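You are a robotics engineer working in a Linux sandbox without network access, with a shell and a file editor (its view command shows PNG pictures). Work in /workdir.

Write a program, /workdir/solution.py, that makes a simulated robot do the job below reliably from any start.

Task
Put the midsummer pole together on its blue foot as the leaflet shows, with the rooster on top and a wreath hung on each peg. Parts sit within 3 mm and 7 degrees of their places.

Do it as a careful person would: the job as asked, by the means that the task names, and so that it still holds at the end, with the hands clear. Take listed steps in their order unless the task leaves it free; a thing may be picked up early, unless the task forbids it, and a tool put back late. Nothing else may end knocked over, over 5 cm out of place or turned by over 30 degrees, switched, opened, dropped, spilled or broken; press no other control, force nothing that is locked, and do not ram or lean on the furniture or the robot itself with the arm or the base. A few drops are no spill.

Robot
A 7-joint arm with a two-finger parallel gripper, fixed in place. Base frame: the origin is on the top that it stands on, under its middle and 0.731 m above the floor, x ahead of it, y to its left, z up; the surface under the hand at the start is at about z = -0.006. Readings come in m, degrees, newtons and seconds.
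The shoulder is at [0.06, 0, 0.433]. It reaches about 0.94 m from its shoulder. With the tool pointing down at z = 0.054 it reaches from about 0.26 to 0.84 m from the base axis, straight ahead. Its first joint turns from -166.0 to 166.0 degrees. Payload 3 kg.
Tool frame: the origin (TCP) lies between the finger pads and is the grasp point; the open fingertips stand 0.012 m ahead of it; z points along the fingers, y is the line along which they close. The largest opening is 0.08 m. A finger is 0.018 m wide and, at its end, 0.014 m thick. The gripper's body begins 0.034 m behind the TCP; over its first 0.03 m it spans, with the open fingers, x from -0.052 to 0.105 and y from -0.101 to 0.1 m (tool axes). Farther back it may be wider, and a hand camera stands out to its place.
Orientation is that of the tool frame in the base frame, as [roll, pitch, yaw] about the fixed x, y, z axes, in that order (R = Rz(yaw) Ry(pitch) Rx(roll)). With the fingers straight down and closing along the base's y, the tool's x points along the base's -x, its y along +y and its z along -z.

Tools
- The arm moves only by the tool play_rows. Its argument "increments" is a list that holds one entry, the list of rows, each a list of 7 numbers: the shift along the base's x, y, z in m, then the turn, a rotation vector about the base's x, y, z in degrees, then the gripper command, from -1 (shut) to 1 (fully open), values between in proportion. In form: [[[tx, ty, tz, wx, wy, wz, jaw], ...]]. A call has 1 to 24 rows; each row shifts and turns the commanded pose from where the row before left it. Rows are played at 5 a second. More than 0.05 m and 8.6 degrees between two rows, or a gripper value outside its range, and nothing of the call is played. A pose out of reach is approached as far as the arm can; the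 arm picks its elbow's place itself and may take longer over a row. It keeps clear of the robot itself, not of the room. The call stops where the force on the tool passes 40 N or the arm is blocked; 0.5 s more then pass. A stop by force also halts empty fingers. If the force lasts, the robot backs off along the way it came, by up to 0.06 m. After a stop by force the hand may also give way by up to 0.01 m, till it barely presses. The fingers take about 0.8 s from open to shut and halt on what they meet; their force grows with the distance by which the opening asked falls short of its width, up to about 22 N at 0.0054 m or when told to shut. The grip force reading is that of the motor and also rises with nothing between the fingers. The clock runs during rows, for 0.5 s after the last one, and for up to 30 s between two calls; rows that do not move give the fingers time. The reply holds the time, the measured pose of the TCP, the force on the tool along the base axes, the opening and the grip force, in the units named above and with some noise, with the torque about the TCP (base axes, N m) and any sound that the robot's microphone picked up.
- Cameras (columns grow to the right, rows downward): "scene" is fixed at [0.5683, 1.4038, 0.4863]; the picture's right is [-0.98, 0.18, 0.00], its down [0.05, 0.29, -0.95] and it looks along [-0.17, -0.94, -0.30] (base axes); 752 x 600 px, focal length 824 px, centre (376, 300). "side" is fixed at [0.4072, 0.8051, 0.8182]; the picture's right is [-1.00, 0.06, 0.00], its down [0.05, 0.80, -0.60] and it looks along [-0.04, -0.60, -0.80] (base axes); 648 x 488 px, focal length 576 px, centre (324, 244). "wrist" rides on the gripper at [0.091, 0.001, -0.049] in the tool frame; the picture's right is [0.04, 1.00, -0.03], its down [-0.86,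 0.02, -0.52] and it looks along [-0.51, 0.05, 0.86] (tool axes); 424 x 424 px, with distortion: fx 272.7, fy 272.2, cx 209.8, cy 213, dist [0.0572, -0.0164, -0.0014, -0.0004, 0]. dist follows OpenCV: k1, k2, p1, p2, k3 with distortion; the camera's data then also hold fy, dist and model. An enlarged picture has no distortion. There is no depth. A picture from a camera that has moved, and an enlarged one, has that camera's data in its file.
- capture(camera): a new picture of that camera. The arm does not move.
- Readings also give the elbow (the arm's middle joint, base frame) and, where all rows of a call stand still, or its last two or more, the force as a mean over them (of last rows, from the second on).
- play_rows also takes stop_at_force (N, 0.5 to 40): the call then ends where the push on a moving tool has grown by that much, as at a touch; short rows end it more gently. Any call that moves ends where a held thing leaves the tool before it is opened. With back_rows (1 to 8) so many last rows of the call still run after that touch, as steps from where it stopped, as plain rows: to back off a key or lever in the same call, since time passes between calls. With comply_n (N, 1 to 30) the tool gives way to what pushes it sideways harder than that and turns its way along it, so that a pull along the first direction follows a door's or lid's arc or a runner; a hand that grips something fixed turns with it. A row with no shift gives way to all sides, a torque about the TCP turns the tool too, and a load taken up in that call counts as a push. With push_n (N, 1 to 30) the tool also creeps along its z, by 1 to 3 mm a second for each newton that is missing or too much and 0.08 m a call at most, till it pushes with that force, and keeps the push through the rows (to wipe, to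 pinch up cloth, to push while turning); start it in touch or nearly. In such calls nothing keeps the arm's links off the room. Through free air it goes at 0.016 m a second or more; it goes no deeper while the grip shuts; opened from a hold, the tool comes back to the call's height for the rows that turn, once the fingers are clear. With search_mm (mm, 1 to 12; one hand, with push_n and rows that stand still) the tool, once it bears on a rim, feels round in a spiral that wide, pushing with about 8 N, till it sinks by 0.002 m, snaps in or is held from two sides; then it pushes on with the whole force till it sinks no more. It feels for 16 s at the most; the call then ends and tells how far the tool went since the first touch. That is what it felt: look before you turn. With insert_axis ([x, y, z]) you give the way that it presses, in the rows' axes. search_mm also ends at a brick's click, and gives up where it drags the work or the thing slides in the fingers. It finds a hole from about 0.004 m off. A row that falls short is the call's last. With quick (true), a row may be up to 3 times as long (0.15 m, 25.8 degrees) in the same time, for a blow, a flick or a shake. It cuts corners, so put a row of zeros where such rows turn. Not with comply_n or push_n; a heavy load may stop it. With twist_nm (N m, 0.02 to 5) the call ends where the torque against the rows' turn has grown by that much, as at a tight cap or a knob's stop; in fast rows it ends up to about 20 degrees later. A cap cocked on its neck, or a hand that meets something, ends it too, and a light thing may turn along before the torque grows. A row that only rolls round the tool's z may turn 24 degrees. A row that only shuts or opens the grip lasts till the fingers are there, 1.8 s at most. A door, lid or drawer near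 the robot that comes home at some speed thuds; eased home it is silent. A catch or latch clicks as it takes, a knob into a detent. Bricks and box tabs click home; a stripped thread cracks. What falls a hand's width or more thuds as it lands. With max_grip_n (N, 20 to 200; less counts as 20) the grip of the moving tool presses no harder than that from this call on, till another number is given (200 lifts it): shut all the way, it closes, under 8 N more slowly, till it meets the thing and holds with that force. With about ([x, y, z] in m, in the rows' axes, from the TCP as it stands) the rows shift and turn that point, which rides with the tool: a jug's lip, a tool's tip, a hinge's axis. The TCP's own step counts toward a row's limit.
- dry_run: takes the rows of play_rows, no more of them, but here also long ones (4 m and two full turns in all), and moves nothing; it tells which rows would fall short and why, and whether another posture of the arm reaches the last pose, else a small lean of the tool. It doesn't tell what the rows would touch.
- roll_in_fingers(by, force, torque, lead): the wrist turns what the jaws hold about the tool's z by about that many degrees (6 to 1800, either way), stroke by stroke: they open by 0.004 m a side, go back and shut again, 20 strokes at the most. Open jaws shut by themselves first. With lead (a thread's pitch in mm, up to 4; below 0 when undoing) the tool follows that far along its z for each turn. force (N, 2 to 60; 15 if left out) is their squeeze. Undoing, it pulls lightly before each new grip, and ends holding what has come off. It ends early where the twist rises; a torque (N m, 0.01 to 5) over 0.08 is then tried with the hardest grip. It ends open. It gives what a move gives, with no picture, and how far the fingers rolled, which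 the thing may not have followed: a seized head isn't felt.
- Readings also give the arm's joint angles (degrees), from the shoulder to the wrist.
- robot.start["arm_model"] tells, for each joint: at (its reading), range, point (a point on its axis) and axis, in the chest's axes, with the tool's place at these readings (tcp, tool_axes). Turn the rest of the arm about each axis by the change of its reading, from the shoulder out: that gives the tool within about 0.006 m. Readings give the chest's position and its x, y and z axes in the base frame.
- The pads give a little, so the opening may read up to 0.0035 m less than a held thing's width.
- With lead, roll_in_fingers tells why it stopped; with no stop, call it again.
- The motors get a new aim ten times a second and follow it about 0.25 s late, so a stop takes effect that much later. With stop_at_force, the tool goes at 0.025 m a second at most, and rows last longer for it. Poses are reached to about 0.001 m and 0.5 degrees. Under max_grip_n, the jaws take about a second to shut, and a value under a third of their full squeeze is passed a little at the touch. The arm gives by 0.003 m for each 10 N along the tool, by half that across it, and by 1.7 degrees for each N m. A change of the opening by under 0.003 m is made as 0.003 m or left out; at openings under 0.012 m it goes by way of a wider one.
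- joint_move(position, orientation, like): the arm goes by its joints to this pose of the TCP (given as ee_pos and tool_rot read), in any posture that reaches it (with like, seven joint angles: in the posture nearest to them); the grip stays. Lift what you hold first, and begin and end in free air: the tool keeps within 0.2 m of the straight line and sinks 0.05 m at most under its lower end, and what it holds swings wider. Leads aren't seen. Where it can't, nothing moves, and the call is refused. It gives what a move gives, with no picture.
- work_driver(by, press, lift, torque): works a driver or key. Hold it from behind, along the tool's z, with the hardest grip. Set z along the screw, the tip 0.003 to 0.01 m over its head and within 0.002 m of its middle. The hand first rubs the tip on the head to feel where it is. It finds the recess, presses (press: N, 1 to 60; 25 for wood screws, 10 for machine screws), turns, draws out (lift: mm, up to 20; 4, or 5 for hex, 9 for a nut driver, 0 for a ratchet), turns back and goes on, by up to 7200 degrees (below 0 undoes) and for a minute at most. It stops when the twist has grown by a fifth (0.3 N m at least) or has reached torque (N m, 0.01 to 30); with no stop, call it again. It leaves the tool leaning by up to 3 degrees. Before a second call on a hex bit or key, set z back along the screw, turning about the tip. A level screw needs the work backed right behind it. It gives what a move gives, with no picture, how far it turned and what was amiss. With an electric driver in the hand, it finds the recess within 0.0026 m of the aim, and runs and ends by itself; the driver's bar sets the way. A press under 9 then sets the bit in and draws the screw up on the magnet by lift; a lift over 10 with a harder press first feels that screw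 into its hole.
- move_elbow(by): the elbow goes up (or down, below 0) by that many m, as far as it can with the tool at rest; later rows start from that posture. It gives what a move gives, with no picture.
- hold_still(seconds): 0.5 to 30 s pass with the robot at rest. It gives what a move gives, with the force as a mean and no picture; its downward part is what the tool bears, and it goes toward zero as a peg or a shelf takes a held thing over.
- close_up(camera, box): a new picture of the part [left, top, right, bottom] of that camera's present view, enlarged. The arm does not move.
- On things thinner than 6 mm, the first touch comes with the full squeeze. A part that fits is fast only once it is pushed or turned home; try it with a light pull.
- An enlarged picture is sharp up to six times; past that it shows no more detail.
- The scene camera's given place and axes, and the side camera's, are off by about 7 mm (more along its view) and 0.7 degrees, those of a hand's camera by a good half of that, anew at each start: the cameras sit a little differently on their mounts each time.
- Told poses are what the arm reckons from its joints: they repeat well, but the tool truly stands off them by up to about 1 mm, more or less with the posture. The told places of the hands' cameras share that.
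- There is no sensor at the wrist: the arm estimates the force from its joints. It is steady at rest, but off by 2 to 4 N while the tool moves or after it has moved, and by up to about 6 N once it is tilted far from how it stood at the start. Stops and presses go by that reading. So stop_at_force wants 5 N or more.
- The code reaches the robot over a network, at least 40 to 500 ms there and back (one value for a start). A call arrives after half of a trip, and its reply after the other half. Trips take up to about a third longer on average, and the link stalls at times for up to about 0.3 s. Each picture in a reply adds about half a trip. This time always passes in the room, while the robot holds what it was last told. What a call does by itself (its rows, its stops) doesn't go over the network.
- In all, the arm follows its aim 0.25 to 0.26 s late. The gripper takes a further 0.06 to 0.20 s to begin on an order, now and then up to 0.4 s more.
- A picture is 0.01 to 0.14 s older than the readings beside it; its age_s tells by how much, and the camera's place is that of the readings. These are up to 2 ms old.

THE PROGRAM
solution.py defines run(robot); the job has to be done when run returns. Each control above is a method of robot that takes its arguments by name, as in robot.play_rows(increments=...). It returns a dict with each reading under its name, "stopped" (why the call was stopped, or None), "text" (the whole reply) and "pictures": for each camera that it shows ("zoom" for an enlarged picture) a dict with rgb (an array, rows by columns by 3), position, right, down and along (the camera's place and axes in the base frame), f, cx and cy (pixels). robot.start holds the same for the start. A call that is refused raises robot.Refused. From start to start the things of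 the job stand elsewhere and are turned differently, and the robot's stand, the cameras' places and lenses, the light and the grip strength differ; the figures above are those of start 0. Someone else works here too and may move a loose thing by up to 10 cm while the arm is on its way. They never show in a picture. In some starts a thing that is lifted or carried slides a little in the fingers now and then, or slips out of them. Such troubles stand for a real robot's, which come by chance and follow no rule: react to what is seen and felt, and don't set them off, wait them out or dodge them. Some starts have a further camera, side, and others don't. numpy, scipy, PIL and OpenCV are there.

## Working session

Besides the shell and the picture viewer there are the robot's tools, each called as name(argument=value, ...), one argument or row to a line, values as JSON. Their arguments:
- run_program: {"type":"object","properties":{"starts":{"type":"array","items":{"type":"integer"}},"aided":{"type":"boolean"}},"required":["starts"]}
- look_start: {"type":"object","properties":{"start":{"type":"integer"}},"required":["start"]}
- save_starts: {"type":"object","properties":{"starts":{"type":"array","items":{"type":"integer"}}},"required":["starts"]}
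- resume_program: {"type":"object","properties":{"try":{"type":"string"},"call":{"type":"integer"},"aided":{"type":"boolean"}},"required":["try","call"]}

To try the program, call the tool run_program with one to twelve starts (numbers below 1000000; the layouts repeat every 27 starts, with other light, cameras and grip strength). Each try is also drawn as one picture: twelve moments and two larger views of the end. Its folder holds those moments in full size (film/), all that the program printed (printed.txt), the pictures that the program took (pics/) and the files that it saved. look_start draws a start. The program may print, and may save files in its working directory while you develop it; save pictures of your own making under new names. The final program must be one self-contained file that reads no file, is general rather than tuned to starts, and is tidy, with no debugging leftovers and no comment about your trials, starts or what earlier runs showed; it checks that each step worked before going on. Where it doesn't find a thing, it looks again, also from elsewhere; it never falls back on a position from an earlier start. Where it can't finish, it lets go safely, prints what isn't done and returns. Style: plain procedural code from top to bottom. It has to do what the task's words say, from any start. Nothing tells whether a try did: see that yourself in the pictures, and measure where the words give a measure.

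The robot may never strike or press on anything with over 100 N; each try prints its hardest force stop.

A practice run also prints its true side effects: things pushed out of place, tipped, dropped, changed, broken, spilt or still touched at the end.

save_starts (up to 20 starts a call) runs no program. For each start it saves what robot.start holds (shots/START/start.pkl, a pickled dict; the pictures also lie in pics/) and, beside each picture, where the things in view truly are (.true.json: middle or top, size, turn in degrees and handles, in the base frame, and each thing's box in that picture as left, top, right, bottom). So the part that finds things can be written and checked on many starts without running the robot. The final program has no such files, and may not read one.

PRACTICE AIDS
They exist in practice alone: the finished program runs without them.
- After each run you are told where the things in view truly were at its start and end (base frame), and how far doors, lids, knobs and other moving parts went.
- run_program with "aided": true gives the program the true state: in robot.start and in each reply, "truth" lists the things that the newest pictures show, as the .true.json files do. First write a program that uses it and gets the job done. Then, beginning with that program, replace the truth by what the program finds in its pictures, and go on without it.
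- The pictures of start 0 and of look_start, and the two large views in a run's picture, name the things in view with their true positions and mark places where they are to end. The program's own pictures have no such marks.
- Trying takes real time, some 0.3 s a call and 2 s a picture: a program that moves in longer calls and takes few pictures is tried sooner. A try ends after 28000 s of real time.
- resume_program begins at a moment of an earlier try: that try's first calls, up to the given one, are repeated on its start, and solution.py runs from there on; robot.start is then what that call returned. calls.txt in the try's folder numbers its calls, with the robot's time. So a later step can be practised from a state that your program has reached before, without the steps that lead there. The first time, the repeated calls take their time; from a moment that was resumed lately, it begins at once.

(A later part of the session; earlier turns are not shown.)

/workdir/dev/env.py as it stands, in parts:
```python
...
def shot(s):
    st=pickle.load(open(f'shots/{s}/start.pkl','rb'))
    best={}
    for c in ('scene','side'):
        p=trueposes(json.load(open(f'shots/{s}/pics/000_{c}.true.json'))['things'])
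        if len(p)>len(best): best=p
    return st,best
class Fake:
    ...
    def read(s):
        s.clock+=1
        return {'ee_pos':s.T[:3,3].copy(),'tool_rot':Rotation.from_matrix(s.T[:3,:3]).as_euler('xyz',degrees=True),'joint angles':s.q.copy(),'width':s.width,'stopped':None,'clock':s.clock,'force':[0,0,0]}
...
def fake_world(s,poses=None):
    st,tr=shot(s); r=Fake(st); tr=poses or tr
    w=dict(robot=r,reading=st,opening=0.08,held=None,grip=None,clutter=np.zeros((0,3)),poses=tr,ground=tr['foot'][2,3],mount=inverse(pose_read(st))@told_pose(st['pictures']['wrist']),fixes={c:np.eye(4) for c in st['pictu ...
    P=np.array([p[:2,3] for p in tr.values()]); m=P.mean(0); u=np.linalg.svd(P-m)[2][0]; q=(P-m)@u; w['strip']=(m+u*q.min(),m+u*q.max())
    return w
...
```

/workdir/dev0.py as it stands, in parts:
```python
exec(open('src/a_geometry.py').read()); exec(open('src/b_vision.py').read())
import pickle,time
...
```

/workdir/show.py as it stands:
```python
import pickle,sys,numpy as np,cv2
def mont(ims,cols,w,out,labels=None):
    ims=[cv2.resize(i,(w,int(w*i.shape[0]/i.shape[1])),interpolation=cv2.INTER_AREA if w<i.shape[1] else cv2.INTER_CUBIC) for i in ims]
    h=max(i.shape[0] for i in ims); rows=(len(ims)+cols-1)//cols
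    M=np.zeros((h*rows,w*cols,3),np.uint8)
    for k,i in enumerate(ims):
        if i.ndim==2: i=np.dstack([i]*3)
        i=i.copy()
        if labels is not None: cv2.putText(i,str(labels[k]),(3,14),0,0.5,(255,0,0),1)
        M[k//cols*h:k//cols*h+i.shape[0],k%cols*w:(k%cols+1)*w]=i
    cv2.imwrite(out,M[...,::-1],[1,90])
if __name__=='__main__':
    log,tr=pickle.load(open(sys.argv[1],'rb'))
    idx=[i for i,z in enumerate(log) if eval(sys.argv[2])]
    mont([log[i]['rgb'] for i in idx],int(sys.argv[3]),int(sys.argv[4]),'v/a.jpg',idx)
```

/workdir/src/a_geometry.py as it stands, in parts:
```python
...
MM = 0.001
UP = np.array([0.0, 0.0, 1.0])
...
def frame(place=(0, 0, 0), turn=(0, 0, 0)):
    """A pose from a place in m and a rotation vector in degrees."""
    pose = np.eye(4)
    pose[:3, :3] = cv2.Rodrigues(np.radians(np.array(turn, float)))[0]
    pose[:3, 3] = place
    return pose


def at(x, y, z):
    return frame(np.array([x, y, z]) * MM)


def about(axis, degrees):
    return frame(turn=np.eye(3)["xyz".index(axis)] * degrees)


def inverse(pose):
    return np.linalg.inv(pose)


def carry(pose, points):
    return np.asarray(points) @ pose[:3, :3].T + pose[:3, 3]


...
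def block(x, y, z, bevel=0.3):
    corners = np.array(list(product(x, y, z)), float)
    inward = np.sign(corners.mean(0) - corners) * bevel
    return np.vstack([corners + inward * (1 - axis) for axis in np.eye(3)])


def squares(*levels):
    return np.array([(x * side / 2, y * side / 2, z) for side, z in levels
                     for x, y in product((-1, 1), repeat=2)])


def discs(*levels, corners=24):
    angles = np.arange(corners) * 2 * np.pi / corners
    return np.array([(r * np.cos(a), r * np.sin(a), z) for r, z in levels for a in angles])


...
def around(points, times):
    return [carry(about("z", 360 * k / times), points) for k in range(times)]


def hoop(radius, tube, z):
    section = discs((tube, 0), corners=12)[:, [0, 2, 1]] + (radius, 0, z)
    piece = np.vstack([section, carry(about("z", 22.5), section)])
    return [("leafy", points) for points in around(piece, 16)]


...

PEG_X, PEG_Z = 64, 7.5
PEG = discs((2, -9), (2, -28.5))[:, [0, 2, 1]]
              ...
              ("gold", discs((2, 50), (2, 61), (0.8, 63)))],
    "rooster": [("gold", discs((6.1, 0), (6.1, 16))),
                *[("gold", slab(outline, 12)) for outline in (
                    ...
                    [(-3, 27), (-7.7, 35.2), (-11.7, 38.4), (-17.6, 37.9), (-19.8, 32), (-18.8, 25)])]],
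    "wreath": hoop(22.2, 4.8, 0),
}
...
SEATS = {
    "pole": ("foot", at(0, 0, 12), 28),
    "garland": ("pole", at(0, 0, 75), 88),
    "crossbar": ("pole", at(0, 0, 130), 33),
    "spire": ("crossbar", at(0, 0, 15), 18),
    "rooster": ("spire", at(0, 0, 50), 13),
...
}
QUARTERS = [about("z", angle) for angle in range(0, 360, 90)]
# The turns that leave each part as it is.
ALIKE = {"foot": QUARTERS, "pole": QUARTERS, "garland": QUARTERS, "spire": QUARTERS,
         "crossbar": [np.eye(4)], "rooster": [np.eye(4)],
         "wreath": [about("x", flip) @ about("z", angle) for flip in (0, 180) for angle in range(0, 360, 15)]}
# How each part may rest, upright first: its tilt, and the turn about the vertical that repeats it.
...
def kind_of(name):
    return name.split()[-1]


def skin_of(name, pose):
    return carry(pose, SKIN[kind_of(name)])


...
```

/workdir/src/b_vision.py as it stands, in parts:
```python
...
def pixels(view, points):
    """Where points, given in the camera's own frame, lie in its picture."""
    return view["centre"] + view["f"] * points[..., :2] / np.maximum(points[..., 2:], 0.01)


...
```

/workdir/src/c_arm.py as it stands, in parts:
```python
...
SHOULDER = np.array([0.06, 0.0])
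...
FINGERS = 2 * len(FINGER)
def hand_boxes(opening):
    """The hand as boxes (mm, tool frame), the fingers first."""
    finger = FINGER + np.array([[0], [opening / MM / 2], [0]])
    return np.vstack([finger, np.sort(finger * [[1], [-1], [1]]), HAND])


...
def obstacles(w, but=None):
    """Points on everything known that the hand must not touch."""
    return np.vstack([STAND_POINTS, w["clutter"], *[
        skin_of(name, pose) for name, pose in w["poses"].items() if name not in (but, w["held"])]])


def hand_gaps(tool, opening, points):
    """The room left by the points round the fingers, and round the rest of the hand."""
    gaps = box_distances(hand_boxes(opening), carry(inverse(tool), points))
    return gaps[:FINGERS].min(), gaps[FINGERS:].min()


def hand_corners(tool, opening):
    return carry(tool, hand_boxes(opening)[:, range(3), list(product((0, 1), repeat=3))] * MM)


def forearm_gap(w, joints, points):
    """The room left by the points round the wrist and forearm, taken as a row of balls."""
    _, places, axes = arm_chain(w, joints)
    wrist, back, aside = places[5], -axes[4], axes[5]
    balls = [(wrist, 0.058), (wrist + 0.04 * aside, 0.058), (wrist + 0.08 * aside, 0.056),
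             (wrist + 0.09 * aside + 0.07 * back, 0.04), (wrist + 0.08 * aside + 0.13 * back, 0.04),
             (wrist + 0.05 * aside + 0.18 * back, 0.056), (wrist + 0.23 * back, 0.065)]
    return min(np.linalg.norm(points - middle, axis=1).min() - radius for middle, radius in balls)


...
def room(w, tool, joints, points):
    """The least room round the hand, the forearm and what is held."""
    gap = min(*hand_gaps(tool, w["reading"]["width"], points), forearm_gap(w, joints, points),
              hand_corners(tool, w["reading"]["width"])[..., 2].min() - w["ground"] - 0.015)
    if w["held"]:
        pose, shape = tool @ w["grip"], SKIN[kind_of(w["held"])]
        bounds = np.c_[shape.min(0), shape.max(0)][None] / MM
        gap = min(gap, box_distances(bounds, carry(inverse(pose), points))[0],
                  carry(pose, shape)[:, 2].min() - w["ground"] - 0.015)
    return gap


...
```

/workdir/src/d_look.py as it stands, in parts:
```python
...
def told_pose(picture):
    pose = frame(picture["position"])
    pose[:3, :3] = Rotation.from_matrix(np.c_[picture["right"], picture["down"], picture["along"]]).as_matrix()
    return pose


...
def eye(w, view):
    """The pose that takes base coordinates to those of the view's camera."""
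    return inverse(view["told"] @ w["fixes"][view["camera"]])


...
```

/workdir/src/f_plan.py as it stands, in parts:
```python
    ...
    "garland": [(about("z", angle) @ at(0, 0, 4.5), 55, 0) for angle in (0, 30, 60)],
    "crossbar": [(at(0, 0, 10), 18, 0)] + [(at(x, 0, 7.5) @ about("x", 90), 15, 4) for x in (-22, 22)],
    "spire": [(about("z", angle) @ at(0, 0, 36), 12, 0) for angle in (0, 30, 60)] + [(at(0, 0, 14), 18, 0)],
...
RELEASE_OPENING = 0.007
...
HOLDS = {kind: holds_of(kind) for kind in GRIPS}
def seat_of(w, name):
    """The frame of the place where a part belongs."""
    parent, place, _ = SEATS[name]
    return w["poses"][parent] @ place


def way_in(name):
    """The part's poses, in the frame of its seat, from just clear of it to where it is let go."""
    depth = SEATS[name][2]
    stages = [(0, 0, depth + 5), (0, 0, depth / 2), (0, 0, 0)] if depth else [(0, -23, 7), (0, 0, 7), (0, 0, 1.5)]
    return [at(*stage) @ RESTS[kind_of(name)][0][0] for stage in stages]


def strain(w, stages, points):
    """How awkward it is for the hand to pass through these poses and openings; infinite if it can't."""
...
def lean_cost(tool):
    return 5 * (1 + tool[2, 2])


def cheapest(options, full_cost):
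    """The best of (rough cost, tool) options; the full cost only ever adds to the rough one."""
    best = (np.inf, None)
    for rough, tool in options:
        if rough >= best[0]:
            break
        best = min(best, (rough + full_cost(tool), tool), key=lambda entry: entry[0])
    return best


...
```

```bash
cd /workdir && python3 - <<'E'
import re
p='src/a_geometry.py'; s=open(p).read()
a=s.index('PEG_X, PEG_Z'); b=s.index('    "rooster": [("gold", discs')
s=s[:a]+'''PEG_X, PEG_Z = 64, 7.4
PEG = discs((1.9, -9), (1.9, -28.5))[:, [0, 2, 1]]
PEG_HEAD = discs((3.5, -28.5), (3.5, -31))[:, [0, 2, 1]]
SPOKE = discs((1.4, 10), (1.4, 21), corners=8)[:, [2, 0, 1]] + (0, 0, 4.6)
TENON_FACE = np.array([(4.3, y, z) for y in (-4.2, 4.2) for z in (130, 161)])
SHAPES = {
    "foot": [("blue", block((-43, 43), (-43, 43), (0, 18), 0.4)),
             ("blue", block((-16, 16), (-16, 16), (17, 40))),
             ("plain", squares((31.7, 40))), ("hole", squares((12.8, 40)))],
    "pole": [("plain", squares((10, 0), (12, 1.5), (12, 28.3))),
             ("leafy", discs((9, 28.3), (9.55, 33), (9.55, 70), (8.8, 75))),
             ("plain", discs((6.15, 75), (6.15, 130))),
             ("plain", squares((8.5, 130), (8.5, 161), (5.9, 163))),
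             *[("plain", face) for face in around(TENON_FACE, 4)]],
    "garland": [*hoop(23.9, 4.55, 4.55), ("green", discs((10.5, 0), (10.5, 14))),
                ("hole", discs((6.7, 14))), *[("wood", spoke) for spoke in around(SPOKE, 4)]],
    "crossbar": [("green", block((-82.2, 82.2), (-9, 9), (0, 14.8))),
                 ("hole", squares((9.1, 14.8))), ("hole", squares((9.1, 0))),
                 *[("gold", piece + (x, 0, PEG_Z)) for piece in (PEG, PEG_HEAD)
                   for x in (-PEG_X, PEG_X)]],
    "spire": [("green", block((-9, 9), (-9, 9), (0, 22.8))),
              ("leafy", discs((6.5, 22.8), (6.5, 45))), ("green", discs((6.1, 45), (6.1, 49), (5, 50))),
              ("gold", discs((2, 50), (2, 61.5), (1, 63)))],
'''+s[b:]
s=s.replace('hoop(22.2, 4.8, 0)','hoop(22.1, 4.9, 0)')
open(p,'w').write(s)
E
cat > dev/t10.py <<'E'
exec(open('dev/env.py').read())
def desc(T): 
    return 'h%d t%d'%((np.degrees(np.arctan2(T[0,1],-T[1,1]))-np.degrees(np.arctan2(T[1,3],T[0,3]-0.06)))%360, np.round(np.degrees(np.arctan2(T[2,0],-T[2,2]))))
for s in SS:
    w=fake_world(s); w['fittings']=np.zeros((0,3)); t=time.time()
    print(s,' '.join('%s(%.0f,%.0f)r%.0f'%(n[:3],*(P[:2,3]*1000),1000*np.linalg.norm(P[:2,3]-SHOULDER)) for n,P in w['poses'].items()))
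E
(echo "SS=range(27)"; cat dev/t10.py) | python3 -
```

```text
0 foo(419,272)r450 pol(516,367)r585 gar(624,449)r721 cro(460,452)r604 spi(277,53)r223 roo(328,131)r298 fir(297,167)r290 sec(222,106)r194
1 foo(422,-240)r434 pol(363,-134)r331 gar(293,14)r233 cro(218,-179)r239 spi(538,-378)r609 roo(645,-377)r696 fir(455,-411)r570 sec(517,-481)r663
2 foo(459,92)r409 pol(330,176)r322 gar(556,151)r518 cro(281,34)r224 spi(709,138)r664 roo(630,199)r603 fir(606,31)r547 sec(703,33)r644
3 foo(82,-399)r400 pol(179,-297)r320 gar(225,-209)r266 cro(52,-260)r261 spi(159,-738)r745 roo(89,-671)r672 fir(48,-601)r601 sec(43,-693)r693
4 foo(45,-454)r454 pol(138,-329)r338 gar(173,-233)r259 cro(41,-269)r270 spi(77,-727)r727 roo(140,-676)r681 fir(6,-606)r608 sec(17,-692)r693
5 foo(454,129)r415 pol(280,194)r293 gar(332,195)r335 cro(233,73)r188 spi(685,250)r673 roo(602,249)r597 fir(572,100)r522 sec(664,103)r613
6 foo(378,144)r349 pol(579,196)r555 gar(680,234)r663 cro(515,315)r554 spi(283,1)r223 roo(230,-91)r193 fir(270,77)r224 sec(200,17)r141
7 foo(388,-218)r394 pol(318,-108)r280 gar(287,5)r227 cro(221,-121)r201 spi(519,-358)r582 roo(503,-300)r535 fir(454,-371)r541 sec(508,-456)r639
8 foo(410,223)r415 pol(568,248)r565 gar(674,320)r692 cro(538,342)r588 spi(287,-55)r234 roo(278,44)r223 fir(284,133)r261 sec(217,99)r186
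9 foo(420,273)r452 pol(576,330)r612 gar(699,385)r746 cro(500,435)r619 spi(312,7)r252 roo(270,26)r212 fir(308,173)r302 sec(241,95)r204
10 foo(477,-225)r474 pol(382,-46)r325 gar(301,27)r243 cro(276,-125)r249 spi(567,-192)r542 roo(675,-357)r711 fir(537,-338)r585 sec(605,-400)r676
11 foo(388,153)r362 pol(258,224)r299 gar(488,238)r490 cro(205,121)r189 spi(606,247)r599 roo(629,166)r593 fir(558,98)r508 sec(640,124)r593
12 foo(459,-192)r443 pol(368,-77)r317 gar(275,-31)r217 cro(258,-130)r237 spi(569,-282)r582 roo(644,-261)r640 fir(509,-352)r571 sec(594,-400)r667
13 foo(341,-203)r347 pol(338,-76)r288 gar(288,-4)r228 cro(239,-106)r208 spi(456,-156)r426 roo(569,-319)r601 fir(479,-323)r529 sec(531,-433)r640
14 foo(380,-209)r382 pol(333,-56)r279 gar(238,28)r180 cro(212,-100)r182 spi(594,-317)r621 roo(493,-239)r494 fir(445,-342)r515 sec(494,-426)r608
15 foo(426,-259)r448 pol(377,-105)r334 gar(292,-73)r243 cro(239,-152)r235 spi(552,-425)r650 roo(526,-302)r556 fir(490,-373)r569 sec(523,-482)r668
16 foo(487,149)r452 pol(342,205)r349 gar(280,221)r312 cro(303,90)r260 spi(661,239)r647 roo(725,213)r698 fir(627,93)r575 sec(721,115)r671
17 foo(163,-438)r450 pol(233,-279)r328 gar(235,-148)r229 cro(73,-233)r234 spi(235,-449)r482 roo(215,-625)r644 fir(129,-564)r568 sec(89,-652)r653
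18 foo(415,152)r386 pol(270,185)r280 gar(369,253)r399 cro(227,106)r198 spi(561,171)r529 roo(504,251)r509 fir(565,138)r524 sec(657,148)r615
19 foo(91,-386)r387 pol(176,-272)r296 gar(168,-208)r234 cro(37,-243)r244 spi(210,-494)r516 roo(203,-323)r353 fir(88,-569)r570 sec(99,-665)r666
20 foo(480,-174)r455 pol(373,-25)r314 gar(266,62)r215 cro(261,-59)r210 spi(447,-51)r390 roo(639,-289)r647 fir(528,-273)r542 sec(594,-351)r639
21 foo(441,-295)r482 pol(349,-105)r307 gar(352,4)r292 cro(243,-152)r238 spi(697,-403)r754 roo(497,-380)r579 fir(460,-414)r576 sec(506,-513)r680
22 foo(106,-455)r457 pol(177,-332)r352 gar(169,-219)r245 cro(52,-271)r271 spi(139,-748)r752 roo(215,-663)r681 fir(65,-617)r617 sec(37,-724)r724
23 foo(378,-231)r393 pol(326,-99)r284 gar(294,10)r234 cro(200,-141)r198 spi(323,-151)r303 roo(505,-355)r570 fir(461,-378)r551 sec(488,-472)r637
24 foo(128,-398)r404 pol(203,-554)r572 gar(273,-637)r672 cro(339,-510)r581 spi(42,-337)r337 roo(-26,-213)r230 fir(79,-279)r280 sec(50,-185)r185
25 foo(387,-186)r376 pol(325,-111)r287 gar(267,20)r208 cro(193,-141)r194 spi(497,-267)r512 roo(468,-249)r477 fir(464,-349)r534 sec(509,-447)r634
26 foo(364,-193)r360 pol(336,-25)r277 gar(263,78)r217 cro(219,-69)r173 spi(624,-329)r653 roo(449,-116)r406 fir(472,-299)r509 sec(539,-363)r601
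```

```bash
cd /workdir && python3 - <<'E'
p='src/c_arm.py'; s=open(p).read()
s=s.replace('''def forearm_gap(''','''def hand_heights(tools, opening):
    """How high the lowest corner of each of the hand's boxes is, at one pose of the tool or many."""
    return (hand_boxes(opening) * MM * tools[..., None, 2, :3, None]).min(-1).sum(-1) + tools[..., None, 2, 3]


def forearm_gap(''')
s=s.replace('hand_corners(tool, w["reading"]["width"])[..., 2].min()','hand_heights(tool, w["reading"]["width"]).min()')
open(p,'w').write(s)
p='src/f_plan.py'; s=open(p).read()
a=s.index('def cheapest'); 
s=s[:a]+'''def cheapest(options, full_cost, limit):
    """The best of (rough cost, tool) options under a limit; the full cost adds to the rough one."""
    best = (np.inf, None)
    for rough, tool in options:
        if rough >= min(best[0], limit):
            break
        best = min(best, (rough + full_cost(tool), tool), key=lambda entry: entry[0])
    return best


def ways_to_take(w, name, hold, width, floor):
    tools = w["poses"][name] @ ALIKE[kind_of(name)] @ hold
    heights = hand_heights(tools, width) - floor
    fit = (tools[:, 2, 2] < -0.45) & (np.abs(tools[:, 2, 1]) < 0.3) \\
        & (heights[:, :FINGERS].min(1) > 0.4 * MM) & (heights[:, FINGERS:].min(1) > 6 * MM)
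    return sorted([(lean_cost(tool), tool) for tool in tools[fit]], key=lambda entry: entry[0])


def ways_to_put(w, name, hold):
    scene = np.array(w["robot"].start["pictures"]["scene"]["along"])
    tools = seat_of(w, name) @ way_in(name)[-1] @ ALIKE[kind_of(name)] @ hold
    options = [(lean_cost(tool) + 0.5 * abs(tool[:3, 0] @ scene), tool) for tool in tools if tool[2, 2] < 0.1]
    return sorted(options, key=lambda entry: entry[0])


def opening_for(tool, width, points):
    """How wide to open for a grip: less so where a neighbour stands close."""
    return width + np.clip(hand_gaps(tool, width, points)[0], 0.006, 0.014)


def strain_of_taking(w, tool, width, points):
    opening = opening_for(tool, width, points)
    crowded = min(hand_gaps(tool, opening, w["fittings"])) < 0.003
    return 8 * crowded + strain(w, [(frame(UP * rise) @ tool, opening) for rise in (0, 0.025, 0.05)], points)


def strain_of_putting(w, name, tool, width, points):
    if min(hand_gaps(tool, width + RELEASE_OPENING, points[:300])) < 0 \\
            or hand_heights(tool, width).min() < w["ground"] + 0.025:
        return np.inf
    seat, way = seat_of(w, name), way_in(name)
    leaving = [(tool @ at(0, 0, -back), width + RELEASE_OPENING) for back in (0, 20, 45)]
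    coming = [(seat @ stage @ inverse(seat @ way[-1]) @ tool, width) for stage in way[:2]]
    return strain(w, [*leaving[:2], coming[1], coming[0], leaving[2]], points)


def nearest_first(points, pose):
    distances = np.linalg.norm(points - pose[:3, 3], axis=1)
    return points[np.argsort(distances)][:np.sum(distances < 0.33)]


def plan_grip(w, name, limit=np.inf):
    """The handiest grip with which a part can be both taken and put on."""
    here, there = (nearest_first(obstacles(w, but=name), pose) for pose in (w["poses"][name], seat_of(w, name)))
    floor, rough = skin_of(name, w["poses"][name])[:, 2].min(), []
    for hold, width, reluctance in HOLDS[kind_of(name)]:
        taking = ways_to_take(w, name, hold, width, floor)
        putting = ways_to_put(w, name, hold) if taking else []
        if putting:
            rough.append((reluctance + taking[0][0] + putting[0][0], reluctance, width, taking, putting))
    best = {"cost": np.inf}
    for bound, reluctance, width, taking, putting in sorted(rough, key=lambda entry: entry[0]):
        if bound >= limit:
            break
        put_cost, put = cheapest(putting, lambda tool: strain_of_putting(w, name, tool, width, there),
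                                 limit - reluctance - taking[0][0])
        take_cost, take = cheapest(taking, lambda tool: strain_of_taking(w, tool, width, here),
                                   limit - reluctance - put_cost)
        if reluctance + take_cost + put_cost < limit:
            limit = reluctance + take_cost + put_cost
            best = {"cost": limit, "take": take, "put": put, "width": width}
    return best


def rehearse(w, limit):
    """How awkward the steps would be that depend on which way the pegs face."""
    w, total = {**w, "poses": dict(w["poses"])}, 0
    for name in SEATS:
        if name in w["poses"] and ALIKE[kind_of(name)] is not QUARTERS:
            total += min(plan_grip(w, name, min(limit - total, 40))["cost"], 40)
        w["poses"][name] = seat_of(w, name) @ way_in(name)[-1]
    return total


def choose_facing(w):
    """The foot's four sides are alike: let the pegs face the one that is handiest to work at."""
    foot, best = w["poses"]["foot"], np.inf
    for pose in sorted(foot @ QUARTERS, key=lambda pose: -pose[:2, 1] @ (foot[:2, 3] - SHOULDER)):
        cost = rehearse({**w, "poses": {**w["poses"], "foot": pose}}, best)
        if cost < best:
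            best, w["poses"]["foot"] = cost, pose
'''
s=s.replace('''    "crossbar": [(at(0, 0, 10), 18, 0)] + ''','''    "crossbar": [(at(x, 0, 10), 18, abs(x) / 10) for x in (0, -20, 20, -42, 42)]
    + ''')
open(p,'w').write(s)
p='src/a_geometry.py'; s=open(p).read()
s=s.replace('''QUARTERS = [about("z", angle) for angle in range(0, 360, 90)]''','''QUARTERS = np.array([about("z", angle) for angle in range(0, 360, 90)])''')
s=s.replace('''"crossbar": [np.eye(4)], "rooster": [np.eye(4)],
         "wreath": [about("x", flip) @ about("z", angle) for flip in (0, 180) for angle in range(0, 360, 15)]}''','''"crossbar": QUARTERS[:1], "rooster": QUARTERS[:1],
         "wreath": np.array([about("x", flip) @ about("z", angle) for flip in (0, 180) for angle in range(0, 360, 15)])}''')
open(p,'w').write(s)
E
cat > dev/t10.py <<'E'
exec(open('dev/env.py').read())
def desc(T): 
    return 'h%dt%d'%((np.degrees(np.arctan2(T[0,1],-T[1,1]))-np.degrees(np.arctan2(T[1,3],T[0,3]-0.06)))%360, np.round(np.degrees(np.arctan2(T[2,0],-T[2,2]))))+('r%d'%np.degrees(np.arcsin(T[2,1])) if abs(T[2,1])>0.1 else '')
for s in SS:
    w=fake_world(s); w['fittings']=np.zeros((0,3)); t=time.time()
    choose_facing(w); F=w['poses']['foot']; d=F[:2,3]-SHOULDER
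    print(s,'f%d'%np.degrees(np.arctan2(d[0]*F[1,1]-d[1]*F[0,1],d@F[:2,1])),'%.0fs'%(time.time()-t),end=' ')
    for n in SEATS:
        p=plan_grip(w,n)
        if p['cost']>1.5: print('|',n[:2],'%.0f'%p['cost'],('w%d '%(p['width']*1000)+desc(p['take'])+'>'+desc(p['put']) if 'take' in p else ''),end='')
        w['poses'][n]=seat_of(w,n)@way_in(n)[-1]
    print()
E
(echo "SS=range(14)"; cat dev/t10.py) | OMP_NUM_THREADS=1 python3 - > v/p1.txt & (echo "SS=range(14,27)"; cat dev/t10.py) | OMP_NUM_THREADS=1 python3 - > v/p2.txt; wait; cat v/p1.txt v/p2.txt
```

```text
0 f115 24s | ga 8 w55 h294t45>h146t45| cr 3 w18 h197t0>h205t0| fi 3 w9 h191t15>h213t-60| se 6 w53 h293t-30r15>h295t-30
1 f45 20s | ga 8 w55 h85t45>h105t45| cr 7 w18 h5t-15>h135t-15| ro 4 w12 h136t15>h135t15| fi 5 w9 h172t15>h308t60| se 3 w9 h170t0>h144t60
2 f-94 29s | ga 10 w55 h107t45>h264t45| cr 2 w18 h353t-15>h355t-15| ro 3 w12 h150t15>h355t15| fi 5 w9 h157t30>h353t-60| se 6 w9 h167t0>h170t0
3 f-80 18s | ga 11 w55 h142t45>h219t45| cr 4 w18 h183t15>h189t15| fi 3 w9 h358t0>h5t-60| se 8 w53 h266t45>h277t45
4 f71 17s | ga 8 w55 h133t45>h221t45| ro 2 w12 h345t0>h161t0| fi 6 w9 h0t0>h160t0| se 3 w9 h182t0>h166t60
5 f-93 30s | ga 11 w55 h234t45>h206t45| cr 5 w18 h348t-15>h176t-15| fi 5 w9 h170t30>h355t-60| se 7 w9 h171t15>h172t0
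6 f-170 45s | ga 8 w55 h311t45>h159t45| cr 4 w18 h346t0>h99t0| ro 6 w12 h208t30>h100t30| fi 9 w53 h112t45r14>h198t45| se inf 
7 f-119 18s | ga 8 w55 h129t45>h210t45| cr 5 w18 h197t30>h152t30| ro 3 w12 h235t30>h330t30| fi 3 w9 h356t0>h334t-30| se 5 w9 h179t0>h139t0
8 f142 32s | ga 8 w55 h331t45>h172t45| ro 3 w12 h189t15>h52t15| fi 3 w9 h194t15>h245t-30| se 6 w53 h289t-30r14>h318t-30
9 f78 17s | ga 8 w55 h328t45>h139t45| cr 4 w18 h170t0>h168t0| ro 4 w12 h254t15>h169t15| fi 5 w9 h195t0>h168t0| se 3 w9 h197t30>h172t60
10 f-119 23s | ga 8 w55 h80t45>h180t45| cr 5 w18 h153t15>h150t15| sp 5 w12 h250t30>h180t30| fi 4 w9 h353t-15>h333t-45| se 3 w9 h174t0>h322t60
11 f-97 20s | ga 12 w55 h248t45>h173t45| cr 9 w18 h138t30>h173t30| fi 3 w9 h150t15>h351t-60| se 8 w53 h258t45>h256t45
12 f70 18s | ga 8 w55 h181t45>h70t45| cr 2 w18 h0t-15>h160t-15| ro 3 w12 h8t0>h160t0| fi 6 w9 h174t30>h158t0| se 3 w9 h176t0>h165t60
13 f164 14s | ga 8 w55 h125t45>h194t45| cr 4 w18 h168t15>h251t15| sp 4 w12 h140t45>h45t45| fi 7 w53 h272t-30>h355t-30r14| se 4 w9 h168t0>h243t45
14 f-123 34s | ga 9 w55 h150t45>h176t45| cr 9 w18 h168t30>h324t30| ro 6 w12 h240t45>h325t45| fi 4 w9 h347t-15>h330t-45| se 5 w9 h356t0>h315t45
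15 f176 17s | ga 8 w55 h188t45>h326t45| cr 3 w18 h355t-15>h266t-15| ro 9 w12 h241t45>h88t45| fi 5 w9 h0t-15>h277t-15| se 6 w9 h160t0>h75t0
16 f-111 21s | ga 8 w55 h53t45>h188t45| cr 2 w18 h190t15>h338t15| fi 4 w9 h168t30>h340t-60| se 4 w9 h332t0>h331t45
17 f-112 18s | ga 8 w55 h124t45>h217t45| cr 8 w18 h347t-15>h337t-15| sp 7 w12 h233t45>h217t45| ro 2 w12 h201t15>h157t15| fi 3 w9 h349t-15>h339t-60| se 4 w9 h178t0>h330t45
18 f108 20s | ga 11 w55 h315t45>h168t45| cr 6 w18 h145t30>h197t30| ro 9 w12 h282t45>h198t45| fi 7 w9 h170t30>h207t-15| se 3 w9 h352t0>h17t-30
19 f96 21s | ga 11 w55 h191t45>h216t45| cr 8 w18 h188t0>h6t0| fi 9 w53 h288t-15>h282t-15r-14| se 3 w9 h348t0>h7t-60
20 f90 22s | ga 10 w55 h86t45>h210t45| cr 7 w18 h123t15>h0t15| fi 7 w9 h168t45>h183t-15| se 3 w9 h353t0>h2t-60
21 f167 27s | ga 8 w55 h76t45>h227t45| cr 5 w18 h358t-15>h258t-15| ro 2 w12 h8t-30>h257t-30| fi 8 w9 h173t45>h268t0| se 7 w9 h343t0>h249t45
22 f-52 18s | ga 8 w55 h102t45>h217t45| cr 2 w18 h15t0>h217t0| fi 5 w9 h358t0>h29t-30| se 5 w9 h177t0>h223t-15
23 f-153 17s | ga 8 w55 h93t45>h177t45| cr 6 w18 h15t-15>h299t-15| sp 3 w12 h296t45>h206t45| fi 4 w9 h354t0>h306t-30| se 5 w9 h196t0>h103t0
24 f6 32s | ga 8 w55 h316t45>h156t45| cr 4 w18 h9t0>h276t0| ro 6 w12 h247t15>h97t15| fi 6 w9 h49t30>h82t0| se 9 w9 h35t-15>h289t0
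25 f143 21s | ga 9 w55 h95t45>h53t45| cr 8 w18 h7t-15>h236t-15| ro 7 w12 h93t30>h232t30| fi 5 w9 h350t0>h248t-15| se 6 w53 h88t-15r-14>h318t-15r14
26 f175 21s | ga 8 w55 h114t45>h205t45| cr 7 w18 h159t30>h89t30| ro 6 w12 h352t-30>h265t-30| fi 8 w9 h173t0>h97t60| se 4 w9 h174t0>h253t45
```

```bash
cd /workdir && cat > dev/t11.py <<'E'
exec(open('dev/env.py').read())
ims=[]
for s in (6,33):
    st,tr=shot(s)
    print({n:(P[:3,3]*1000).round(0) for n,P in tr.items()}, tr['second wreath'][:3,2])
    for c in ('scene','side'):
        if c not in st['pictures']: continue
        p=st['pictures'][c]; v={'f':p['f'],'centre':np.array([p['cx'],p['cy']])}
        u=pixels(v,carry(inverse(told_pose(p)),tr['second wreath'][:3,3])).astype(int)
        ims.append(p['rgb'][max(0,u[1]-90):u[1]+70,max(0,u[0]-110):u[0]+90])
mont(ims,2,600,'v/a.jpg')
E
python3 - < dev/t11.py
```

```text
{'foot': array([378., 144.,  -3.]), 'pole': array([579., 196.,  -3.]), 'garland': array([680., 234.,  -3.]), 'crossbar': array([515., 315.,  -3.]), 'spire': array([283.,   1.,  -3.]), 'rooster': array([230., -91.,  -9.]), 'first wreath': array([270.,  77.,  23.]), 'second wreath': array([200.,  17.,  23.])} [ 0.66 -0.75  0.  ]
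{'foot': array([378., 144.,  -2.]), 'pole': array([579., 196.,  -1.]), 'garland': array([680., 234.,  -2.]), 'crossbar': array([515., 315.,  -1.]), 'spire': array([283.,   1.,  -2.]), 'rooster': array([230., -91.,  -8.]), 'first wreath': array([270.,  77.,  24.]), 'second wreath': array([200.,  17.,  24.])} [ 0.66 -0.75  0.  ]
```

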